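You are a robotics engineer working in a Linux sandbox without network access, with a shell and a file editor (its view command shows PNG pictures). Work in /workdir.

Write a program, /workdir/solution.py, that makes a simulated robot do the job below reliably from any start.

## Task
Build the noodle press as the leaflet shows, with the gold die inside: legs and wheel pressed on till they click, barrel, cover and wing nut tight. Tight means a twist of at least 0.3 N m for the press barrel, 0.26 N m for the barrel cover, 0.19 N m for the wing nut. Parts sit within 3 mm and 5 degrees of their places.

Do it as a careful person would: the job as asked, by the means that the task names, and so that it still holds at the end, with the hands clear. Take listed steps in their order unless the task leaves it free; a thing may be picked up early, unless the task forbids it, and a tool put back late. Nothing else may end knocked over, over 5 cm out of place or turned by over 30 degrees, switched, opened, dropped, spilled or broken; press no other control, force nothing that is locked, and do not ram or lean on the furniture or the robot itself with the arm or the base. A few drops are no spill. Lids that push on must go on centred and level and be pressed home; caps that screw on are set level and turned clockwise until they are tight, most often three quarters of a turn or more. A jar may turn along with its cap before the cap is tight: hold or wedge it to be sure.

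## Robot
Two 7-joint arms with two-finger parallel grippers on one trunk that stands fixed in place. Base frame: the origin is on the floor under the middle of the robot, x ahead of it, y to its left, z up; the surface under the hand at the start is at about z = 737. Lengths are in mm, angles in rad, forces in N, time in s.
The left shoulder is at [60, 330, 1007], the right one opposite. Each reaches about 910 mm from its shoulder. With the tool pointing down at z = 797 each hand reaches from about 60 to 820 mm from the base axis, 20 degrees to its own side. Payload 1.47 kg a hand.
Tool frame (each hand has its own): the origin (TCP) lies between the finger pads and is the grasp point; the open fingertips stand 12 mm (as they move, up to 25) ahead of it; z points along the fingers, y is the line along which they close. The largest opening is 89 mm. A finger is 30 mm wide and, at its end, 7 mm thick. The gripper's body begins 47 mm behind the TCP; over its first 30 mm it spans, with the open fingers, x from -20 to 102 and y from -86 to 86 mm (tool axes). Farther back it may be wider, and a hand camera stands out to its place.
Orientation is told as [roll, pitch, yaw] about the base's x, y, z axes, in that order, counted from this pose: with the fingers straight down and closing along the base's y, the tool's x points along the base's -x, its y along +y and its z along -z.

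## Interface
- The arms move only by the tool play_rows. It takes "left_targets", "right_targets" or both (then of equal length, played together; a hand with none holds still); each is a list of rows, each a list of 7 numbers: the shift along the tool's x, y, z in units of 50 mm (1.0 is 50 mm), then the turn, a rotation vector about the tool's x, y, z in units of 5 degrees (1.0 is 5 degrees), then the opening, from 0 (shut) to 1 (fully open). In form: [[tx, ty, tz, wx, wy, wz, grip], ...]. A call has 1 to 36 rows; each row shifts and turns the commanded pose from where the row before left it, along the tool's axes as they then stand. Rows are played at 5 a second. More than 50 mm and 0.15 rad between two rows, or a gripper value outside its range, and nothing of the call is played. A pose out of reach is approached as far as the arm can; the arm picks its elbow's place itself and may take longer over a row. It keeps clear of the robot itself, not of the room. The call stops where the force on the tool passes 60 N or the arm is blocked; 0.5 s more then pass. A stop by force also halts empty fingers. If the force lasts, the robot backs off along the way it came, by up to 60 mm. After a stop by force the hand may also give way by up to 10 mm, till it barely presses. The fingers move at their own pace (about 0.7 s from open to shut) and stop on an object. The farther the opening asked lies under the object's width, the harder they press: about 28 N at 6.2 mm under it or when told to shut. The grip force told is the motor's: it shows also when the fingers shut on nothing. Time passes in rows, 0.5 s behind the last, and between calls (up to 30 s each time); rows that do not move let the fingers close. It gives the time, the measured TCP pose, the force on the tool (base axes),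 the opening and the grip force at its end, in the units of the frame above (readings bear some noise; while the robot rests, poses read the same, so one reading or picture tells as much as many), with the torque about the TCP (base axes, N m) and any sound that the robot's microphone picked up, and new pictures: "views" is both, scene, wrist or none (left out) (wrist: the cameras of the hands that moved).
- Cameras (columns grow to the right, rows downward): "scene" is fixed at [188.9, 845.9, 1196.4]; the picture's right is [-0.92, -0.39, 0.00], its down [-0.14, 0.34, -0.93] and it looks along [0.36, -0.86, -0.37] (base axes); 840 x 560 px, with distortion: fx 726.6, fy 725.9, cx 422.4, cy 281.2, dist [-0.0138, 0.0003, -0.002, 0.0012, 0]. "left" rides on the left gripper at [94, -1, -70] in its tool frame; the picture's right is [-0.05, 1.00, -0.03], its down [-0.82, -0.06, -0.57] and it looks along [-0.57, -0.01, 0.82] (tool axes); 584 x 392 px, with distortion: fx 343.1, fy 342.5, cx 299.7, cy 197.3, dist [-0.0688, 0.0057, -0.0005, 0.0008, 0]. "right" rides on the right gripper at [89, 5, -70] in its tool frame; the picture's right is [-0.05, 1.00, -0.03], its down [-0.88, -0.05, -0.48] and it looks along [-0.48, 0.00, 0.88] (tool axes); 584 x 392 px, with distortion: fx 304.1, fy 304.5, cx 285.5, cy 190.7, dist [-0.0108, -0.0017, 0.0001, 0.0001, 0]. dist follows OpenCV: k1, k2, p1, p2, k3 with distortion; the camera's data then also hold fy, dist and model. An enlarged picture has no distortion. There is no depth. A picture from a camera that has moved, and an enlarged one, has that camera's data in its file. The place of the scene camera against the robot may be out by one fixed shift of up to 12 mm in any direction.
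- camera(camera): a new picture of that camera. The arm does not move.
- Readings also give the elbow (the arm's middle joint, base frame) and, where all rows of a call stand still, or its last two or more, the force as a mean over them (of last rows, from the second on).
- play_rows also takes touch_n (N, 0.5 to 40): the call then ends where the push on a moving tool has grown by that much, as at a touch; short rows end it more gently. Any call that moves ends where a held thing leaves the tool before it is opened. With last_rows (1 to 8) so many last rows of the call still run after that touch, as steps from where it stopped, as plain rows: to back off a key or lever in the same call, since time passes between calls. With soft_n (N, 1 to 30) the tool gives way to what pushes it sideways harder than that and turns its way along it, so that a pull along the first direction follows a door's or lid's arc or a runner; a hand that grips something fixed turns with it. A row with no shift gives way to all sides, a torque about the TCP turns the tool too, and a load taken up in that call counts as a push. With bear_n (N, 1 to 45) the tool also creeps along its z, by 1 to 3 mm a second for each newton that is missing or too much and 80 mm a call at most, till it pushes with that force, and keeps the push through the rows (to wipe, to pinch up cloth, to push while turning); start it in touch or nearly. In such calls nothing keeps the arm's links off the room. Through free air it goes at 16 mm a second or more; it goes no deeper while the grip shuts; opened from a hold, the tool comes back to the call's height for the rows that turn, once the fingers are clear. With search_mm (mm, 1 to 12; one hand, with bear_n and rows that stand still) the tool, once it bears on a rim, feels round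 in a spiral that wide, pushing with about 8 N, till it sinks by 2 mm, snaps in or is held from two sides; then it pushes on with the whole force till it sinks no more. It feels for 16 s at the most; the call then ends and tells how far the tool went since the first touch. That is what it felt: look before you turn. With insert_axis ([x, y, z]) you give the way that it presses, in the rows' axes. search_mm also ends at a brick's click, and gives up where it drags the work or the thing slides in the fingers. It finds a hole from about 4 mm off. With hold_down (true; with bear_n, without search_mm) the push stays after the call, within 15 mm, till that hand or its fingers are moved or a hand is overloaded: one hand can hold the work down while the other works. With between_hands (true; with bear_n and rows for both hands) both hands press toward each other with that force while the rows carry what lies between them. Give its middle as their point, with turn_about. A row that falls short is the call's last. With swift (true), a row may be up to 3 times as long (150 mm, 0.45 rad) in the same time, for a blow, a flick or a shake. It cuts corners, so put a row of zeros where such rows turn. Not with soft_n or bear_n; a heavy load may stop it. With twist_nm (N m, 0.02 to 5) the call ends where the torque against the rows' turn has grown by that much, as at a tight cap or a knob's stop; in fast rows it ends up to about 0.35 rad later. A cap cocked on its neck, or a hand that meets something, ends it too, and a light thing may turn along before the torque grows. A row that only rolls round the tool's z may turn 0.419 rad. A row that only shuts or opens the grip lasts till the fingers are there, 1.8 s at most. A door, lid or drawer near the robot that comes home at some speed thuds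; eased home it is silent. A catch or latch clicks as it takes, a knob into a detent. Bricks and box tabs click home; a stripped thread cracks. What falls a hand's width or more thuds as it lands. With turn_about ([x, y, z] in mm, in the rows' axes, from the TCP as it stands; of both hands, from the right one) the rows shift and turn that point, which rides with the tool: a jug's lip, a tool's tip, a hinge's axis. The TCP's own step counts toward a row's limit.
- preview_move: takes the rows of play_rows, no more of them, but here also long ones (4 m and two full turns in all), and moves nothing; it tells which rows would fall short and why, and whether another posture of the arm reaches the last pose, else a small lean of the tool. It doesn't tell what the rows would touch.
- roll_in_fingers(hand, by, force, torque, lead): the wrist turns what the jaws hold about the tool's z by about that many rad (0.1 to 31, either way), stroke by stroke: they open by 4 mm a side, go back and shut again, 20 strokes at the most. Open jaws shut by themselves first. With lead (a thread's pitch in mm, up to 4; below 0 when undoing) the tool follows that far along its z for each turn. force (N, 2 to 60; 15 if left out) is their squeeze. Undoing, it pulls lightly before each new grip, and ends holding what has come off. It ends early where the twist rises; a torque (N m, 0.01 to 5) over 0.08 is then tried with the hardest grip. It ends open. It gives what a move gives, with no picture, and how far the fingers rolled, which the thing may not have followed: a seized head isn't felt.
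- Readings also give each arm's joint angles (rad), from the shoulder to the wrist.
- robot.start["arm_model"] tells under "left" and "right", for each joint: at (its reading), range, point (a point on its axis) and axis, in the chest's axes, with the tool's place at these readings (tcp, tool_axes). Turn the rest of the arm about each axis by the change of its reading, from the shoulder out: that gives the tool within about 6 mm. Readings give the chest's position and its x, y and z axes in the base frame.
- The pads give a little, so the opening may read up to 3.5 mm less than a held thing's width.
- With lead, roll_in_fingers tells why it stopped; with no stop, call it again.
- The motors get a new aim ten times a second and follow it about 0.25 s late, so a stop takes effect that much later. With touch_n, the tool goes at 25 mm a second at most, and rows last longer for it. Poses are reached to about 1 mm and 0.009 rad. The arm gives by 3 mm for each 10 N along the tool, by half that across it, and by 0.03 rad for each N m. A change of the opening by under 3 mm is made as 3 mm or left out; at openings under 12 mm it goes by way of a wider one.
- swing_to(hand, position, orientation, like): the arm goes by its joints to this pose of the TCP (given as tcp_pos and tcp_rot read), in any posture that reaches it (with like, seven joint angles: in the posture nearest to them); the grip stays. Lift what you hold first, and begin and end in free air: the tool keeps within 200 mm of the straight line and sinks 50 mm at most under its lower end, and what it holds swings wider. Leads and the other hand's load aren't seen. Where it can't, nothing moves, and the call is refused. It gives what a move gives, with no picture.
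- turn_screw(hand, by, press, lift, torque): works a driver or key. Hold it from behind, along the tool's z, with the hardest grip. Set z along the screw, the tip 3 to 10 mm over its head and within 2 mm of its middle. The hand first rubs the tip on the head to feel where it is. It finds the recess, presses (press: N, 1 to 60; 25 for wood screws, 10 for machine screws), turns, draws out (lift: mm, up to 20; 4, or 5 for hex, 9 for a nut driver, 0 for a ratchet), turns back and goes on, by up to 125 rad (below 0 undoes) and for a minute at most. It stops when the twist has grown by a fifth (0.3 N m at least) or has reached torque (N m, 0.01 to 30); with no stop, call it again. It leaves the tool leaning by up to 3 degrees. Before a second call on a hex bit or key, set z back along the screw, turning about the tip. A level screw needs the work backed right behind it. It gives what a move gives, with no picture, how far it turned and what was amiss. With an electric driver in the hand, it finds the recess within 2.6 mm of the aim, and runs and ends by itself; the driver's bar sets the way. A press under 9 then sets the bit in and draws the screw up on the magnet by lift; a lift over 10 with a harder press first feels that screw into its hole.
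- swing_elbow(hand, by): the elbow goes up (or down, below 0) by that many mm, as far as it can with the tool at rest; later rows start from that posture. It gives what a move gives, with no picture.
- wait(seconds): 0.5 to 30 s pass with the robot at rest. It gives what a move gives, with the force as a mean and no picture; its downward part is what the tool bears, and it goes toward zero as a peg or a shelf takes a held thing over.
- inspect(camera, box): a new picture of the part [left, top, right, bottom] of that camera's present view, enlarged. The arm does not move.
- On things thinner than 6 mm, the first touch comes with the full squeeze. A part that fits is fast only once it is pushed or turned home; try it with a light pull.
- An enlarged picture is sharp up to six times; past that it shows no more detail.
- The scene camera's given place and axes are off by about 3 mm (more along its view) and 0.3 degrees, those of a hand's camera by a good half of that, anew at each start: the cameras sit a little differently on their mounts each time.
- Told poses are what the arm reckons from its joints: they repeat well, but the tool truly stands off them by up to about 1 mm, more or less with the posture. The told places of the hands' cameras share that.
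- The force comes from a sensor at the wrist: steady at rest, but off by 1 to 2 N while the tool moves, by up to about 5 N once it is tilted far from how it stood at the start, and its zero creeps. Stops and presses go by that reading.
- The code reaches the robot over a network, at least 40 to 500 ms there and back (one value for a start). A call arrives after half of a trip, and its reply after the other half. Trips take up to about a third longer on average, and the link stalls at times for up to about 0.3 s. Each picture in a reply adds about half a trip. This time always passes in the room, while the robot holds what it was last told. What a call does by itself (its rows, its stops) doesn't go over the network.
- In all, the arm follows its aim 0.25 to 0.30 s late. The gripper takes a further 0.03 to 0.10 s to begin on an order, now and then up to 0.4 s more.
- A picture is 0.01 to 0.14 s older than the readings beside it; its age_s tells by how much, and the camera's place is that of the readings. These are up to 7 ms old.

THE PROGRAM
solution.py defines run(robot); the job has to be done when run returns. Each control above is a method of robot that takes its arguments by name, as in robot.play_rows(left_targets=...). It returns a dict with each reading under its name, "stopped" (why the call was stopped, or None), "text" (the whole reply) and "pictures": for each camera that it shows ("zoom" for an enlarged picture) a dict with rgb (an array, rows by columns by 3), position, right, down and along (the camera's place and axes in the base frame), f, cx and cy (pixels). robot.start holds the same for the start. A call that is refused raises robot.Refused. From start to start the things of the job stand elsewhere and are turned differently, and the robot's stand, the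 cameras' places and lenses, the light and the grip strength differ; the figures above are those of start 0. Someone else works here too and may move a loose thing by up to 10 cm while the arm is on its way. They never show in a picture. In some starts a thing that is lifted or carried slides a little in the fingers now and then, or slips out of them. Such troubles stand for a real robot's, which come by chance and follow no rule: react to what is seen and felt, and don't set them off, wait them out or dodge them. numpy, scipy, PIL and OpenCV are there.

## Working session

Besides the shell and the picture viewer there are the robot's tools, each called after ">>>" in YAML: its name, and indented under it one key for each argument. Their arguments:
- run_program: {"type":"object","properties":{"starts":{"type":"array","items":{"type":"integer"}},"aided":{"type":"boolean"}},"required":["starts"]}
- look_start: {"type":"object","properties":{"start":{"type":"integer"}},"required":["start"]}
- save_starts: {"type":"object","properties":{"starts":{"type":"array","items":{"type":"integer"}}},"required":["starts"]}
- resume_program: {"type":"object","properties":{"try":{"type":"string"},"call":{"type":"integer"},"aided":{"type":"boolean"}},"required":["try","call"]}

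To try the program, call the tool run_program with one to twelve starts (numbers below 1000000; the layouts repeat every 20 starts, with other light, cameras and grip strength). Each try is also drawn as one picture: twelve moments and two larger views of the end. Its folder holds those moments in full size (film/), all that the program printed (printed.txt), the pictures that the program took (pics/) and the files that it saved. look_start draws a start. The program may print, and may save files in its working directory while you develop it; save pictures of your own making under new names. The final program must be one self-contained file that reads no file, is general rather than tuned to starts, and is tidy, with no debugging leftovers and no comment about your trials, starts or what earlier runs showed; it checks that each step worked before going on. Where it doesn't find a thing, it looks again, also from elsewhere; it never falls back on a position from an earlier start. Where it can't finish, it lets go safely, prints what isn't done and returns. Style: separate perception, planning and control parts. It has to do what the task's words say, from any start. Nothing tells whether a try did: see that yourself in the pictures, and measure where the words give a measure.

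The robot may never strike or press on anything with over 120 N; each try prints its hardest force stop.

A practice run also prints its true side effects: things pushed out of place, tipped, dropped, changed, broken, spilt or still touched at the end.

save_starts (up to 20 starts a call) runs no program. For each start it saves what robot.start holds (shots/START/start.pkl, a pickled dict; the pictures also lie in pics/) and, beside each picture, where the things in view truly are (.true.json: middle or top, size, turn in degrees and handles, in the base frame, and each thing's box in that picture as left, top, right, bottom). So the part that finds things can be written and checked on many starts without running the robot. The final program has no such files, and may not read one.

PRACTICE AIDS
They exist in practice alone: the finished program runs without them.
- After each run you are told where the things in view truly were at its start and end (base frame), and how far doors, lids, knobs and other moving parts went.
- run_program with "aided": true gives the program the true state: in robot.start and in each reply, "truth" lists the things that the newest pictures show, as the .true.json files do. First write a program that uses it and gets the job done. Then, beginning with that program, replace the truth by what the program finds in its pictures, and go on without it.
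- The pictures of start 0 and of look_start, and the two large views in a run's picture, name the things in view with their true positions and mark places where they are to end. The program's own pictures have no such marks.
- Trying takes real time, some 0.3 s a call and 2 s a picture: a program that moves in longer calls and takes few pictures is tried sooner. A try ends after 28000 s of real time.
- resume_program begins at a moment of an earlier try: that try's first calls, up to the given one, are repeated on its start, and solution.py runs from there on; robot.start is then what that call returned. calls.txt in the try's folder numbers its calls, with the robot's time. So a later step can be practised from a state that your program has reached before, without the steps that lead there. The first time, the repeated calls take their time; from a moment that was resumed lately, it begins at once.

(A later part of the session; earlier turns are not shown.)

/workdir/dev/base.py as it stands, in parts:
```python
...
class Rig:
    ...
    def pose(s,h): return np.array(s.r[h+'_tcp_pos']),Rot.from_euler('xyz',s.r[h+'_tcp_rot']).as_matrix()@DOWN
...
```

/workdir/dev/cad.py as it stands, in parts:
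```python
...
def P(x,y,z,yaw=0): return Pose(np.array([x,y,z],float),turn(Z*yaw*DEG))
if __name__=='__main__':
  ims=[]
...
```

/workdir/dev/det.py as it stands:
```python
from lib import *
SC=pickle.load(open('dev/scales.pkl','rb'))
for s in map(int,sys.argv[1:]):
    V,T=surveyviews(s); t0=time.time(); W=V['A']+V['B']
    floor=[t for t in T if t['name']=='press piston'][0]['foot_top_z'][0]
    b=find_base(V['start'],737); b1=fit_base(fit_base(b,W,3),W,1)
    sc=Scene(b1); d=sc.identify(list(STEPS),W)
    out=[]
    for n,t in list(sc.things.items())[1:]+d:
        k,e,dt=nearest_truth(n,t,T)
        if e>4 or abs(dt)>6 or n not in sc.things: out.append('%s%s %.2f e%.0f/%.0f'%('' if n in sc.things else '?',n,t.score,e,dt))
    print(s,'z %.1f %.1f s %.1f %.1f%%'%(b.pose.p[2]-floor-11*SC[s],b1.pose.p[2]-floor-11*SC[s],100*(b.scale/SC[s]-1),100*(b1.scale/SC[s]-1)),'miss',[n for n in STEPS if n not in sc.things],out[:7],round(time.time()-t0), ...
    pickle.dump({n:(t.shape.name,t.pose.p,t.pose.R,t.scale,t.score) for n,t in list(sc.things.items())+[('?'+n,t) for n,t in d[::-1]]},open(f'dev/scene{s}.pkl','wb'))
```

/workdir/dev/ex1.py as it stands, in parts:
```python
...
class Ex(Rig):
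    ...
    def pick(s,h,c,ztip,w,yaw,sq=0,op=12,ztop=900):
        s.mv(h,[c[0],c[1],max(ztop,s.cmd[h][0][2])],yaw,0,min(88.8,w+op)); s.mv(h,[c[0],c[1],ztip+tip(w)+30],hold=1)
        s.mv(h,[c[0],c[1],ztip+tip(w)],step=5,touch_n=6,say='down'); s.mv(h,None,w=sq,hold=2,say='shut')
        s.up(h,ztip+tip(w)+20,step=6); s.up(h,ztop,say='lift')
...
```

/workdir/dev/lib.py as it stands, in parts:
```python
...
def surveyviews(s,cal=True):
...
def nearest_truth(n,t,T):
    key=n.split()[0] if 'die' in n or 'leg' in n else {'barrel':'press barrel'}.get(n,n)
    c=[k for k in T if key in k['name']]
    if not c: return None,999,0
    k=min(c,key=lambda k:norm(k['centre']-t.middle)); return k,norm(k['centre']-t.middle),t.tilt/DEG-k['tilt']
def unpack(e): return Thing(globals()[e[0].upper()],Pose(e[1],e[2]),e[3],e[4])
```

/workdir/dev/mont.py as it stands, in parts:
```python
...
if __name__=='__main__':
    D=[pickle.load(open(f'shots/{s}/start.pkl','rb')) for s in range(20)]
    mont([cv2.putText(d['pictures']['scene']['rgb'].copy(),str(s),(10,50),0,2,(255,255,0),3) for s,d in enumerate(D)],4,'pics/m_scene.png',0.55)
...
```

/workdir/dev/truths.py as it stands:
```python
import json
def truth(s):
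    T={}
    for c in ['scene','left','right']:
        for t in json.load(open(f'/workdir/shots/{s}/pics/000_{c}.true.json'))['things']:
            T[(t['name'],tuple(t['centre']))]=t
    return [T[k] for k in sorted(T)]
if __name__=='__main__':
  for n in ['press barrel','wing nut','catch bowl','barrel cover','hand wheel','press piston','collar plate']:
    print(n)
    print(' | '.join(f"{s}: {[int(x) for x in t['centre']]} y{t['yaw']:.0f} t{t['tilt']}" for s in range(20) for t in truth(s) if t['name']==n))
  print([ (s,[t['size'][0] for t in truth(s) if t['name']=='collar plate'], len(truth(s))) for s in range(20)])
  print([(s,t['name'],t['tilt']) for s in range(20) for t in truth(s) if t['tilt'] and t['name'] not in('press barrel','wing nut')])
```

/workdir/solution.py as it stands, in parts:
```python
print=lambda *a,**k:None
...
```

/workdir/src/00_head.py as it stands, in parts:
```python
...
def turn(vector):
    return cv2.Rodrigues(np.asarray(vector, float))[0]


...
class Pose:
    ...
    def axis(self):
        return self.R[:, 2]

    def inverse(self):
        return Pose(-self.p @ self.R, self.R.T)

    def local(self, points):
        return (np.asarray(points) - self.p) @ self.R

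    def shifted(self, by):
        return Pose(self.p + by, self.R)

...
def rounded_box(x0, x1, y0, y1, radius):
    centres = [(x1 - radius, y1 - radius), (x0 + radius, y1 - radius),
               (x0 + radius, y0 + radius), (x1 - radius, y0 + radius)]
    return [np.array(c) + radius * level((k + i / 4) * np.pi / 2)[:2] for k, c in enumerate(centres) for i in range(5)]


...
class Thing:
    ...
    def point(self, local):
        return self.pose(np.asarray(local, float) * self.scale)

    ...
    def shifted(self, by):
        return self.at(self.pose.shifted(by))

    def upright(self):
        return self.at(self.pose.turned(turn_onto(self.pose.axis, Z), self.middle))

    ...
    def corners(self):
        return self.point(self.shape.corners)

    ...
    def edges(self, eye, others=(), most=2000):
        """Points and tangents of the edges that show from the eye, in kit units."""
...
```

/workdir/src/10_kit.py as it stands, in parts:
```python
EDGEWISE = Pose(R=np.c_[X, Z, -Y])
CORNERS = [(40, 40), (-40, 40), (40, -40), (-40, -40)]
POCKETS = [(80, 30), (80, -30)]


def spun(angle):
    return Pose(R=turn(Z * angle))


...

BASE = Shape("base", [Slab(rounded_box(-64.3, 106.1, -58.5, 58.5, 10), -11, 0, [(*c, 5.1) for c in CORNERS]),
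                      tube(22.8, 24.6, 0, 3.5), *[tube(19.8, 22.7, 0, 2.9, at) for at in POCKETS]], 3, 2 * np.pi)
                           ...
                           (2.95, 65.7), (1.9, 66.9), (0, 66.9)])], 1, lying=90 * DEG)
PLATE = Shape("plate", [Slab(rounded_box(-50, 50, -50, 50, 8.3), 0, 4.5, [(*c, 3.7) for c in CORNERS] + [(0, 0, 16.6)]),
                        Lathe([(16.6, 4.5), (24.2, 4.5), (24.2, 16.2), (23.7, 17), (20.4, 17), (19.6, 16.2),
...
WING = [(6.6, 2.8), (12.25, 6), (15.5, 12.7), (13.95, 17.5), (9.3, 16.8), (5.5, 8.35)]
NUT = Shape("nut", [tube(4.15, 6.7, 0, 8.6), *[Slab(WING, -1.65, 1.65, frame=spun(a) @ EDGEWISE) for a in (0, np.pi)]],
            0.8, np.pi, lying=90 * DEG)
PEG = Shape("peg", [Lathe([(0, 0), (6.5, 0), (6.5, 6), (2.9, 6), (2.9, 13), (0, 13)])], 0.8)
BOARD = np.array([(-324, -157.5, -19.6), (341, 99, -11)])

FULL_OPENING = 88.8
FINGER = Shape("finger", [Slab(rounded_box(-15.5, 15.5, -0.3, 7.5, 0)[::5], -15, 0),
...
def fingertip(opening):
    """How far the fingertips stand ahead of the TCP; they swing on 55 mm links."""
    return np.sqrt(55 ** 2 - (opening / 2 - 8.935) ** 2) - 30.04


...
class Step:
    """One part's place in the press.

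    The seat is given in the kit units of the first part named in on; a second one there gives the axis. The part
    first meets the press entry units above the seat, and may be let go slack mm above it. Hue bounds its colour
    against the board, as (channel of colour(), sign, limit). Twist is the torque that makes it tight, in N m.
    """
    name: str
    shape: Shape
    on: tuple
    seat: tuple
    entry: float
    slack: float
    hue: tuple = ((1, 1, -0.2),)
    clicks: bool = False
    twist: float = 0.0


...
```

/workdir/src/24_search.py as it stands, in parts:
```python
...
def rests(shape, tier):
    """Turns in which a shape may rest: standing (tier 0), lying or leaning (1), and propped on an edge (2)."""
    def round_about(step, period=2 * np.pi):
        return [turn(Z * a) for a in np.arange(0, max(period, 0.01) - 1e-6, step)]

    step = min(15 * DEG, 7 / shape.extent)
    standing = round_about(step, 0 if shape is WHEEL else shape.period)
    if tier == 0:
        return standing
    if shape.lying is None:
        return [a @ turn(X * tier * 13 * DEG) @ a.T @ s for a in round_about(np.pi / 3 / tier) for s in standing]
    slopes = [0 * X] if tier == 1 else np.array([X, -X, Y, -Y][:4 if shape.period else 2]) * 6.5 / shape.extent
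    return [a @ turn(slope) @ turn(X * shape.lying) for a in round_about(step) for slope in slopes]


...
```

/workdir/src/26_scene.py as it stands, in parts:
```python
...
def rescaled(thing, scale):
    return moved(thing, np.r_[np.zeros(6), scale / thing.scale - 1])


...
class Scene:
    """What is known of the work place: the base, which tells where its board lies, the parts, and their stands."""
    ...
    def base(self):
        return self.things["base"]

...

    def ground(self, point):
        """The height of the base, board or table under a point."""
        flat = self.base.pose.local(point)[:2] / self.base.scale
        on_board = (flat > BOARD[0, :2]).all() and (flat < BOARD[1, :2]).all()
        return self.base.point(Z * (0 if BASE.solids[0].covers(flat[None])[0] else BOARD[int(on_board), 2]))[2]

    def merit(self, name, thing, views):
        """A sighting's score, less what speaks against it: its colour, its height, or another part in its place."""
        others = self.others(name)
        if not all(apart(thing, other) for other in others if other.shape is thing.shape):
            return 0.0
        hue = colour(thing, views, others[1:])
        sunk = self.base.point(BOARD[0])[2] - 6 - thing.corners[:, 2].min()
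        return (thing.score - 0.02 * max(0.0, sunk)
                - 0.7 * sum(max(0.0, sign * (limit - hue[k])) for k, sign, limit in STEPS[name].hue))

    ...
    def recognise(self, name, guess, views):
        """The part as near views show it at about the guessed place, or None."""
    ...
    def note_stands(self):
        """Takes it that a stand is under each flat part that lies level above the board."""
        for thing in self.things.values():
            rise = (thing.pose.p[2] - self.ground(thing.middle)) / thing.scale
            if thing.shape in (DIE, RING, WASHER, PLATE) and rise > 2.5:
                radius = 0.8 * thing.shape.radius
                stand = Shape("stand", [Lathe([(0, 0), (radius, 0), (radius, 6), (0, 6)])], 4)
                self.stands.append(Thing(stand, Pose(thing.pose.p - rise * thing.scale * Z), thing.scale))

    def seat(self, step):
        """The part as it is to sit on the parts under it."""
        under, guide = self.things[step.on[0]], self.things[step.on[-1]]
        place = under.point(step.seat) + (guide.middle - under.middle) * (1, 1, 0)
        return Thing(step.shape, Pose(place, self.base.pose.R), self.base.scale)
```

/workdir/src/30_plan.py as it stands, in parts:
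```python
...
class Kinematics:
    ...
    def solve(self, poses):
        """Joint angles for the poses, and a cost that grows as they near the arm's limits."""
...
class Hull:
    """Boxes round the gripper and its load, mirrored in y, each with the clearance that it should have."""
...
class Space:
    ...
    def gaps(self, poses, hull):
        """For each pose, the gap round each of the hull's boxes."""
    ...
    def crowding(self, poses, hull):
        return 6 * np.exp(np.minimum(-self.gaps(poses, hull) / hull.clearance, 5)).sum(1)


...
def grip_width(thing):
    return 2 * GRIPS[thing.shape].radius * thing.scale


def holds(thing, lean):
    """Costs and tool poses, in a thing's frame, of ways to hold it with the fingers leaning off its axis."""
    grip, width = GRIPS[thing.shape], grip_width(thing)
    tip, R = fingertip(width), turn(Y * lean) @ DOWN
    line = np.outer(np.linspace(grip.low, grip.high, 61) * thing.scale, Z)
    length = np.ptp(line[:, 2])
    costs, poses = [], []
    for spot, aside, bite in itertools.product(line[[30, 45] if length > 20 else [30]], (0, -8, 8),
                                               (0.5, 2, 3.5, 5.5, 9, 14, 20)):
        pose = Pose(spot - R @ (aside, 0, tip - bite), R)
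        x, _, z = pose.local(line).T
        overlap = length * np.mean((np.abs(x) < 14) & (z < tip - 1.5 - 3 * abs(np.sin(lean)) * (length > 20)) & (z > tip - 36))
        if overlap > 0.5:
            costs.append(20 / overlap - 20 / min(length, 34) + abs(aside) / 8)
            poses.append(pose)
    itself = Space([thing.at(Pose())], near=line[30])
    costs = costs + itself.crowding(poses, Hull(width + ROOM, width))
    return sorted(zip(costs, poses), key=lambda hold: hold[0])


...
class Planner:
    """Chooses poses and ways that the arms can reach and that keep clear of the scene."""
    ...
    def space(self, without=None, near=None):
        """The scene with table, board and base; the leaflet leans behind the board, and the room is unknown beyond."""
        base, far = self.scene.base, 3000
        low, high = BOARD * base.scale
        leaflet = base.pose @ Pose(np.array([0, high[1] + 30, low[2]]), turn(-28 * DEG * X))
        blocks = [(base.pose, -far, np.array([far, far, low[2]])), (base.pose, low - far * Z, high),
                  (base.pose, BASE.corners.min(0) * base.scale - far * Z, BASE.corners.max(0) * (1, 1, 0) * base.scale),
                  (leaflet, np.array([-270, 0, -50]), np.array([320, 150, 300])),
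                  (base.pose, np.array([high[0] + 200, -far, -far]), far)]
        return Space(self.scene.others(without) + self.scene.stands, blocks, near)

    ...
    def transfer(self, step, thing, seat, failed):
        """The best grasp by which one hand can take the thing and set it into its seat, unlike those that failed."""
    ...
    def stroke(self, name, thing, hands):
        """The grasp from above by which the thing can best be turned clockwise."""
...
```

```bash
cd /workdir && cat >> dev/lib.py <<'E'
E
cat > dev/sub.py <<'E'
def sub(f,a,b,n=1):
    import glob
    f=f if '/' in f else glob.glob(f'/workdir/src/{f}*.py')[0]
    s=open(f).read(); assert s.count(a)==n,(f,a,s.count(a)); open(f,'w').write(s.replace(a,b))
def between(f,a,b,new):
    """replace from the start of a up to (not including) b"""
    import glob
    f=f if '/' in f else glob.glob(f'/workdir/src/{f}*.py')[0]
    s=open(f).read(); assert s.count(a)==1,(f,a,s.count(a)); i=s.index(a); j=s.index(b,i+len(a)) if b else len(s)
    open(f,'w').write(s[:i]+new+s[j:])
E
cd dev && python - <<'E'
from sub import *
sub('10',"rounded_box(-64.3, 106.1, -58.5, 58.5, 10)","rounded_box(-64, 105.7, -58.1, 58.1, 10)")
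sub('10',"rounded_box(-50, 50, -50, 50, 8.3)","rounded_box(-49.85, 49.85, -49.85, 49.85, 8.3)")
sub('10',"hue: tuple = ((1, 1, -0.2),)","hue: tuple = ()")
E
cd ..; cat > dev/plan.py <<'E'
from lib import *
SC=pickle.load(open('dev/scales.pkl','rb')); TT=pickle.load(open('dev/truths.pkl','rb'))
def scene(s):
    E=pickle.load(open(f'dev/scene{s}.pkl','rb')); T=TT[s]
    sc=Scene(rescaled(unpack(E['base']),SC[s]))
    f=f'dev/scenefix{s}.pkl'
    if os.path.exists(f): sc.things={n:unpack(e) for n,e in pickle.load(open(f,'rb')).items()}; return sc
    V,_=surveyviews(s); legs=[t for t in T if 'leg' in t['name']]
    for n,st in STEPS.items():
        t=rescaled(unpack(E.get(n) or E['?'+n]),SC[s]); k=legs.pop() if 'leg' in n else nearest_truth(n,t,T)[0]; t=t.shifted(k['centre']-t.middle)
        if k['tilt']==0: t=t.upright()
        if k['name'] in V:
            r=sc.recognise(n,t,V[k['name']]); print('   near',n,r and (round(r.score,2),(r.middle-k['centre']).round(1),round(r.tilt/DEG),k['tilt'],(r.corners[:,2].min()-sc.base.point(BOARD[1])[2]).round(1)))
            t=r or t
        sc.things[n]=t
    pickle.dump({n:(t.shape.name,t.pose.p,t.pose.R,t.scale,t.score) for n,t in sc.things.items()},open(f,'wb')); return sc
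def tell(g,t):
    if not g.hand: return 'NONE'
    h=t.pose.inverse()@g.pick; q=g.pick.local(t.point(Z*(GRIPS[t.shape].low+GRIPS[t.shape].high)/2))
    return '%s%.0f L%.0f x%.0f b%.0f'%(g.hand[0],g.cost,np.arctan2(h.R[2,0],-h.R[2,2])/DEG,q[0],fingertip(g.width)-q[2])+(' arc%.0f'%(g.arc/DEG) if g.arc else '')
if __name__=='__main__':
  for s in map(int,sys.argv[1:]):
    sc=scene(s); sc.note_stands(); P=Planner(pickle.load(open(f'shots/{s}/start.pkl','rb'))); P.scene=sc; t0=time.time(); out=[]
    for n,st in STEPS.items():
        t=sc.things[n]; g=P.transfer(st,t,sc.seat(st),[]); out.append(n.split()[-1 if 'leg' not in n else 0]+' '+tell(g,t)); sc.things[n]=t=sc.seat(st)
        if st.twist: out.append('T '+tell(P.stroke(n,t,HANDS),t)); sc.things[n]=t.shifted(-6*Z)
    print(s,round(time.time()-t0),'; '.join(out).replace(' L0','').replace(' L-0','').replace(' x0','').replace(' x-0',''),flush=True)
E
export OMP_NUM_THREADS=1 OPENBLAS_NUM_THREADS=1; (python dev/plan.py 0 1 2 5 > /tmp/o1 2>&1 & python dev/plan.py 10 12 17 19 >/tmp/o2 2>&1; wait); cat /tmp/o1 /tmp/o2
```

```text
   near barrel (0.58, array([0.2, 0.4, 1.2]), 106, 106, np.float64(-10.8))
   near wing nut (0.81, array([ 0.1, -0.1, -2.9]), 90, 90, np.float64(-4.8))
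0 16 die r6 b2; die l4 b2; bowl l1 b9; leg r1 b14; leg r2 L8 b14; leg r1 b14; leg r2 L8 b20; plate l2 b3; die l5 b1; ring l2 b6; barrel r9 L-70 x12 b4; T r3 b9 arc270; piston r2 L8 b4; cover r4 b2; T l3 b2 arc255; wheel r4 L8 b4; washer r3 b4; nut NONE; T l3 b6 arc255
   near wing nut (0.84, array([-0.8, -0.1, -1. ]), 90, 90, np.float64(-2.0))
1 17 die r7 L-8 b0; die r7 L-8 b1; bowl l3 L16 b9; leg r2 b20; leg r1 b14; leg r2 b20; leg r1 b20; plate r2 b4; die r8 b1; ring r1 b6; barrel r1 b9; T r3 b14 arc270; piston r1 b6; cover r4 L8 b2; T r3 b2 arc270; wheel r3 b4; washer r2 b3; nut NONE; T r4 b6 arc195
   near wing nut (0.83, array([-0.4,  0.7, -2.5]), 90, 90, np.float64(-3.0))
2 14 die l7 L8 b2; die l4 b1; bowl l1 b9; leg r1 b14; leg r1 b14; leg r1 b14; leg r1 b20; plate l2 b3; die l5 b1; ring l2 b6; barrel r1 b4; T l3 b9 arc255; piston r1 b4; cover r4 b2; T l3 b0 arc255; wheel r4 b3; washer r3 L-8 b3; nut NONE; T l3 b5 arc255
   near wing nut (0.85, array([-0.4,  0. , -4.9]), 88, 88, np.float64(-15.6))
5 15 die r5 b2; die l4 b2; bowl l2 b9; leg r2 L8 x-1 b10; leg l2 b20; leg l2 b14; leg l2 b20; plate l2 b3; die l6 b0; ring l1 b6; barrel r2 L8 b6; T l3 b9 arc270; piston r4 L16 x-2 b2; cover r6 L16 b1; T l3 b0 arc270; wheel r5 L16 b2; washer r5 L16 x-8 b4; nut NONE; T l4 b6 arc240
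   near wing nut (0.81, array([-0.9,  0.5, -2.4]), 89, 90, np.float64(-1.7))
10 17 die r5 b0; die r5 b0; bowl l2 L8 b9; leg r2 L8 x-1 b10; leg r3 L16 b14; leg r1 b14; leg l1 b20; plate l4 L8 b3; die r6 b1; ring l4 L16 b6; barrel r2 L8 x-2 b7; T r4 b9 arc255; piston r4 L16 x-2 b2; cover r5 L8 b2; T r4 b1 arc255; wheel r5 L8 b4; washer r3 L8 b3; nut NONE; T r11 L6 b5 arc135
   near barrel (0.73, array([-1. ,  0.3, -0.6]), 97, 97, np.float64(-0.9))
   near wing nut (0.86, array([-1.3, -0.5, -1.7]), 91, 90, np.float64(-1.8))
12 19 die r5 b1; die r6 b1; bowl l2 b9; leg r1 b20; leg r1 b20; leg r1 b14; leg r1 b20; plate r2 b3; die r6 b1; ring r2 L8 b6; barrel r8 L-90 x14 b6; T r3 b9 arc270; piston r1 b3; cover r3 b2; T r3 b1 arc270; wheel r2 b4; washer r2 b3; nut NONE; T r4 b5 arc195
   near barrel (0.73, array([ 0.2, -0.1, -1.5]), 90, 90, np.float64(-6.3))
   near wing nut (0.78, array([ 0. , -0.9, -2.8]), 88, 90, np.float64(-0.7))
17 15 die l5 b2; die l4 b2; bowl l1 b9; leg r1 b14; leg r1 b14; leg r1 b14; leg r1 b20; plate l2 b3; die l5 b0; ring l2 L-8 b6; barrel l8 L-70 b9; T l3 b9 arc255; piston r1 b4; cover r3 b2; T l3 b0 arc255; wheel r3 b3; washer l2 L8 b4; nut NONE; T l3 b6 arc255
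   near barrel (0.7, array([ 0.3,  1.2, -1.5]), 97, 97, np.float64(-2.1))
   near wing nut (0.84, array([-1.2,  0.5, -3.8]), 90, 90, np.float64(-5.0))
19 17 die r6 b2; die r6 b2; bowl l2 L8 b9; leg r1 b14; leg r1 b14; leg r1 b14; leg r1 b20; plate l3 L8 b4; die r7 b0; ring l3 L8 b6; barrel r22 L-90 x13 b5; T r3 b9 arc255; piston r1 b3; cover r3 b2; T r3 b2 arc255; wheel r2 b4; washer r2 b3; nut NONE; T r4 b5 arc195
```

```bash
cd /workdir && cat > dev/b.py <<'E'
from plan import *
s=12; sc=scene(s); sc.note_stands(); P=Planner(pickle.load(open(f'shots/{s}/start.pkl','rb'))); P.scene=sc
for n,st in STEPS.items():
    if n!='wing nut': sc.things[n]=sc.seat(st).shifted(-6*Z*bool(st.twist))
t=sc.things[n].shifted(1.8*Z); w=grip_width(t); hull=Hull(w+10,w); seat=sc.seat(st)
print(tell(P.transfer(st,t,seat,[]),t))
for lean in(70,-70):
  for c,h in holds(t,lean*DEG)[:8]:
    pk=min([t.pose@spun(a)@h for a in(0,np.pi)],key=lambda p:p.axis[2]); pl=[seat.pose@spun(a)@h for a in SPINS]
    print(lean,round(c,1),h.local([0,0,15]),P.space(n,t.middle).gaps([pk],hull).round(0),P.space(n,seat.middle).crowding(pl,hull).min())
  j,k=P.arms['right'].solve(pl); print(np.c_[j,k][k<8])
E
python dev/b.py
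```

```text
NONE
70 0.0 [-0.04  0.   20.67] [[-23. -23. -28. -54. -43. -58. -17. -16. -27. -48.]] 0.007914516265633404
70 0.0 [-0.04  0.   18.67] [[-23. -23. -28. -54. -43. -58. -17. -16. -26. -48.]] 0.009619703313455932
70 0.0 [-0.04  0.   15.17] [[-23. -23. -28. -54. -43. -58. -17. -18. -25. -48.]] 0.014018537660006122
70 0.0 [-0.04  0.   10.17] [[-23. -23. -28. -54. -43. -58. -17. -22. -28. -48.]] 0.019522599430036713
70 0.0 [-0.04  0.    4.17] [[-21. -23. -28. -54. -43. -58. -17. -28. -29. -48.]] 0.02589168913577647
70 1.0 [-8.04  0.   20.67] [[-23. -24. -28. -54. -43. -58. -17. -17. -30. -48.]] 0.0021577175677319573
70 1.0 [ 7.96  0.   20.67] [[-20. -23. -28. -53. -42. -58. -17. -16. -20. -48.]] 0.0252233639078571
70 1.0 [-8.04  0.   18.67] [[-23. -24. -28. -54. -43. -58. -17. -18. -30. -48.]] 0.0029157413990253123
[[-0.07  0.39  0.    1.78  1.21  1.47 -2.17  0.76]
 [-0.07  0.6   0.    1.45  1.08  1.73 -2.16  0.7 ]
 [-0.05  0.87  0.    1.    1.    2.01 -2.12  1.2 ]
 [ 0.76  1.02  0.    0.76 -1.    2.13  2.07  2.98]
 [ 0.79  0.68  0.    1.32 -1.04  1.82  2.15  0.73]
 [ 0.8   0.46  0.    1.68 -1.16  1.56  2.17  0.72]
 [ 0.77  0.26  0.    1.96 -1.33  1.31  2.18  0.86]
 [ 0.7   0.1   0.    2.18 -1.55  1.04  2.19  1.16]
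 [ 0.57 -0.03  0.    2.31 -1.84  0.75  2.26  1.88]
 [ 0.43 -0.08  0.    2.34 -2.28  0.47  2.46  4.37]
 [ 0.33 -0.08  0.    2.33  2.48  0.39 -2.61  6.46]
 [ 0.2  -0.06  0.    2.34  1.96  0.65 -2.3   2.38]
 [ 0.06  0.05  0.    2.23  1.63  0.95 -2.21  1.33]
 [-0.03  0.2   0.    2.04  1.4   1.22 -2.18  0.94]]
-70 0.0 [ 0.04  0.   20.67] [[-23. -23. -28. -54. -43. -58. -18. -14.  -2. -48.]] 0.008794074735604871
-70 0.0 [ 0.04  0.   18.67] [[-23. -23. -28. -54. -43. -58. -18. -14.  -2. -48.]] 0.01084695724844152
-70 0.0 [ 0.04  0.   15.17] [[-23. -23. -28. -54. -43. -58. -18. -14.  -2. -48.]] 0.016226934123265375
-70 0.0 [ 0.04  0.   10.17] [[-23. -23. -28. -54. -43. -58. -18. -14.  -2. -48.]] 0.024606700696752207
-70 0.0 [0.04 0.   4.17] [[-21. -23. -28. -54. -43. -58. -18. -15.  -2. -48.]] 0.03977771045950063
-70 1.0 [-7.96  0.   20.67] [[-20. -23. -28. -53. -42. -58. -18. -14.  -2. -48.]] 0.026102691023469626
-70 1.0 [ 8.04  0.   20.67] [[-23. -24. -28. -54. -43. -58. -19. -14.  -6. -48.]] 0.0030395484641004525
-70 1.0 [-7.96  0.   18.67] [[-19. -22. -28. -53. -42. -58. -18. -14.  -2. -48.]] 0.02987721854713449
[[ 0.77  1.05  0.    0.73 -0.99  2.12 -1.06  3.1 ]
 [ 0.79  0.71  0.    1.31 -1.03  1.81 -0.97  0.49]
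 [ 0.8   0.48  0.    1.68 -1.16  1.56 -0.94  0.47]
 [ 0.78  0.28  0.    1.97 -1.33  1.31 -0.93  0.61]
 [ 0.71  0.12  0.    2.19 -1.56  1.05 -0.91  0.91]
 [ 0.59 -0.01  0.    2.34 -1.86  0.78 -0.84  1.58]
 [ 0.44 -0.07  0.    2.37 -2.31  0.5  -0.63  3.45]
 [ 0.32 -0.08  0.    2.36  2.52  0.43  0.49  4.66]
 [ 0.19 -0.04  0.    2.36  1.99  0.68  0.79  2.  ]
 [ 0.05  0.07  0.    2.25  1.65  0.96  0.89  1.08]
 [-0.04  0.22  0.    2.05  1.4   1.22  0.92  0.69]
 [-0.08  0.41  0.    1.79  1.21  1.47  0.94  0.5 ]
 [-0.08  0.62  0.    1.45  1.07  1.72  0.96  0.45]
 [-0.05  0.9   0.    0.99  0.99  2.    1.    1.01]]
```

```bash
cd /workdir/dev && python - <<'E'
from sub import *
sub('10',"frame=spun(a) @ EDGEWISE) for a in (0, np.pi)]],\n            0.8,","frame=spun(a * DEG) @ EDGEWISE)\n                                              for a in (90, -90)]], 0.8,")
sub('24',"np.array([X, -X, Y, -Y]","np.array([Y, -Y, X, -X]")
sub('24',"turn(X * shape.lying)","turn(Y * shape.lying)")
sub('30',"(z < tip - 1.5 - 3 * abs(np.sin(lean)) * (length > 20))","(z < tip - 1.5 - 2.5 * np.sin(lean) ** 2)")
between('26',"    def ground(self, point):","    def merit(",'''    def ground(self, points):
        """The heights of base, board or table under points, where these lie well within their edges."""
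        local = self.base.pose.local(points) / self.base.scale
        heights = np.full(len(local), BOARD[0, 2])
        for low, high in (BOARD, BASE_BLOCK):
            heights[((local > low + 3) & (local < high - 3))[:, :2].all(1)] = high[2]
        return self.base.pose.p[2] + self.base.scale * heights

    def above_ground(self, thing):
        """The thing, raised if it seems to be sunk into what it lies on."""
        return thing.shifted(Z * np.clip((self.ground(thing.corners) - thing.corners[:, 2]).max(), 0, 6))

''')
sub('26',"self.ground(thing.middle))","self.ground([thing.middle])[0])")
sub('10',"BOARD = np.array([(-324, -157.5, -19.6), (341, 99, -11)])\n","BOARD = np.array([(-324, -157.5, -19.6), (341, 99, -11)])\nBASE_BLOCK = np.array([(-64, -58.1, -11), (105.7, 58.1, 0)])\n")
sub('10',"rounded_box(-64, 105.7, -58.1, 58.1, 10)","rounded_box(*BASE_BLOCK.T[:2].ravel(), 10)")
s=open('../src/10_kit.py').read()
blk="BOARD = np.array([(-324, -157.5, -19.6), (341, 99, -11)])\nBASE_BLOCK = np.array([(-64, -58.1, -11), (105.7, 58.1, 0)])\n"
s=s.replace(blk,'').replace("POCKETS = [(80, 30), (80, -30)]\n","POCKETS = [(80, 30), (80, -30)]\n"+blk); open('../src/10_kit.py','w').write(s)
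between('30',"        blocks = [(base.pose, -far","                  (leaflet,",'''        blocks = [(base.pose, -far, np.array([far, far, low[2]])),
                  *((base.pose, *(block * base.scale - (far * Z, 0 * Z))) for block in (BOARD, BASE_BLOCK)),
''')
sub('./plan.py',"t=sc.things[n]; g=","t=sc.above_ground(sc.things[n]); g=")
sub('./plan.py',"print('   near'","0 and print('   near'")
sub('./plan.py',"t=sc.above_ground(sc.things[n]); g=P.transfer(st,t,sc.seat(st),[]); out.append(n.split()[-1 if 'leg' not in n else 0]+' '+tell(g,t));","t=sc.above_ground(sc.things[n]); g=P.transfer(st,t,sc.seat(st),[]); (g.cost>7.5 or t.tilt>.15) and out.append(n+' '+tell(g,t));")
sub('./plan.py',"out.append('T '+tell(P.stroke(n,t,HANDS),t));","g=P.stroke(n,t,HANDS); g.cost>4.5 and out.append('T '+tell(g,t));")
E
cd ..; rm dev/scenefix*; export OMP_NUM_THREADS=1 OPENBLAS_NUM_THREADS=1; (python dev/det.py 0 1 2 3 4 5 6 7 8 9 > /tmp/o1 & python dev/det.py 10 11 12 13 14 15 16 17 18 19 >/tmp/o2; wait); cat /tmp/o1 /tmp/o2 | cut -d']' -f1; (python dev/plan.py 0 1 2 3 4 5 6 7 8 9 > /tmp/o1 2>&1 & python dev/plan.py 10 11 12 13 14 15 16 17 18 19 >/tmp/o2 2>&1; wait); cat /tmp/o1 /tmp/o2
```

```text
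0 z 2.3 1.0 s -1.2 -0.7% miss ['barrel'
1 z 0.3 1.5 s 0.5 -0.7% miss [
2 z -0.1 -0.4 s -0.4 -0.3% miss [
3 z -0.9 2.5 s -0.3 -0.7% miss ['wing nut'
4 z -0.3 -0.7 s 0.4 0.1% miss [
5 z -2.1 0.2 s 0.8 -0.3% miss [
6 z 2.5 1.2 s -0.6 -0.1% miss ['wing nut'
7 z -1.8 0.4 s 0.6 -0.0% miss [
8 z -0.1 -0.1 s -0.0 -0.2% miss [
9 z 0.1 0.6 s -0.3 -0.6% miss [
10 z -2.0 -1.0 s 0.3 -0.1% miss [
11 z -0.4 -0.4 s 0.1 -0.3% miss [
12 z 0.3 0.1 s 0.2 -0.1% miss ['leg 3', 'leg 4', 'wing nut'
13 z 0.2 -0.3 s -0.2 -0.6% miss [
14 z -1.3 0.3 s 0.6 -0.1% miss [
15 z -1.5 -0.8 s 1.0 -0.1% miss [
16 z 2.4 -0.4 s -0.6 -0.1% miss ['leg 4'
17 z -1.0 -2.6 s -0.9 0.0% miss ['barrel'
18 z -0.2 0.1 s 0.1 -0.5% miss [
19 z -1.3 1.2 s 0.6 -0.4% miss ['wing nut'
0 17 barrel r9 L70 b9; wing nut l16 L-90 b6
1 17 bowl l3 L16 b9; gold die r8 b1; wing nut r10 L90 b5
2 15 wing nut l9 L90 b5
Traceback (most recent call last):
  File "/workdir/dev/plan.py", line 23, in <module>
    sc=scene(s); sc.note_stands(); P=Planner(pickle.load(open(f'shots/{s}/start.pkl','rb'))); P.scene=sc; t0=time.time(); out=[]
  File "/workdir/dev/plan.py", line 10, in scene
    t=rescaled(unpack(E.get(n) or E['?'+n]),SC[s]); k=legs.pop() if 'leg' in n else nearest_truth(n,t,T)[0]; t=t.shifted(k['centre']-t.middle)
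                                  ~^^^^^^^
KeyError: '?wing nut'
10 19 wing nut l8 L-90 b5; T r11 L6 b5 arc135
11 17 bowl l1 b9; gold die r8 b1; barrel l8 L-70 b9
12 20 barrel r8 L-90 x14 b6; wing nut l8 L-90 b5
13 18 black die r8 L-8 b0; barrel r8 L-80 b6; wing nut l7 L-70 b6
14 18 barrel l8 L-80 x13 b7; cover r4 L8 b3; wing nut r10 L-80 x-8 b6
15 18 gold die r8 b1; wing nut l19 L-90 x8 b5
16 19 barrel r9 L90 b6; wing nut l8 L-90 b6
Traceback (most recent call last):
  File "/workdir/dev/plan.py", line 23, in <module>
    sc=scene(s); sc.note_stands(); P=Planner(pickle.load(open(f'shots/{s}/start.pkl','rb'))); P.scene=sc; t0=time.time(); out=[]
  File "/workdir/dev/plan.py", line 10, in scene
    t=rescaled(unpack(E.get(n) or E['?'+n]),SC[s]); k=legs.pop() if 'leg' in n else nearest_truth(n,t,T)[0]; t=t.shifted(k['centre']-t.middle)
                                  ~^^^^^^^
KeyError: '?barrel'
```

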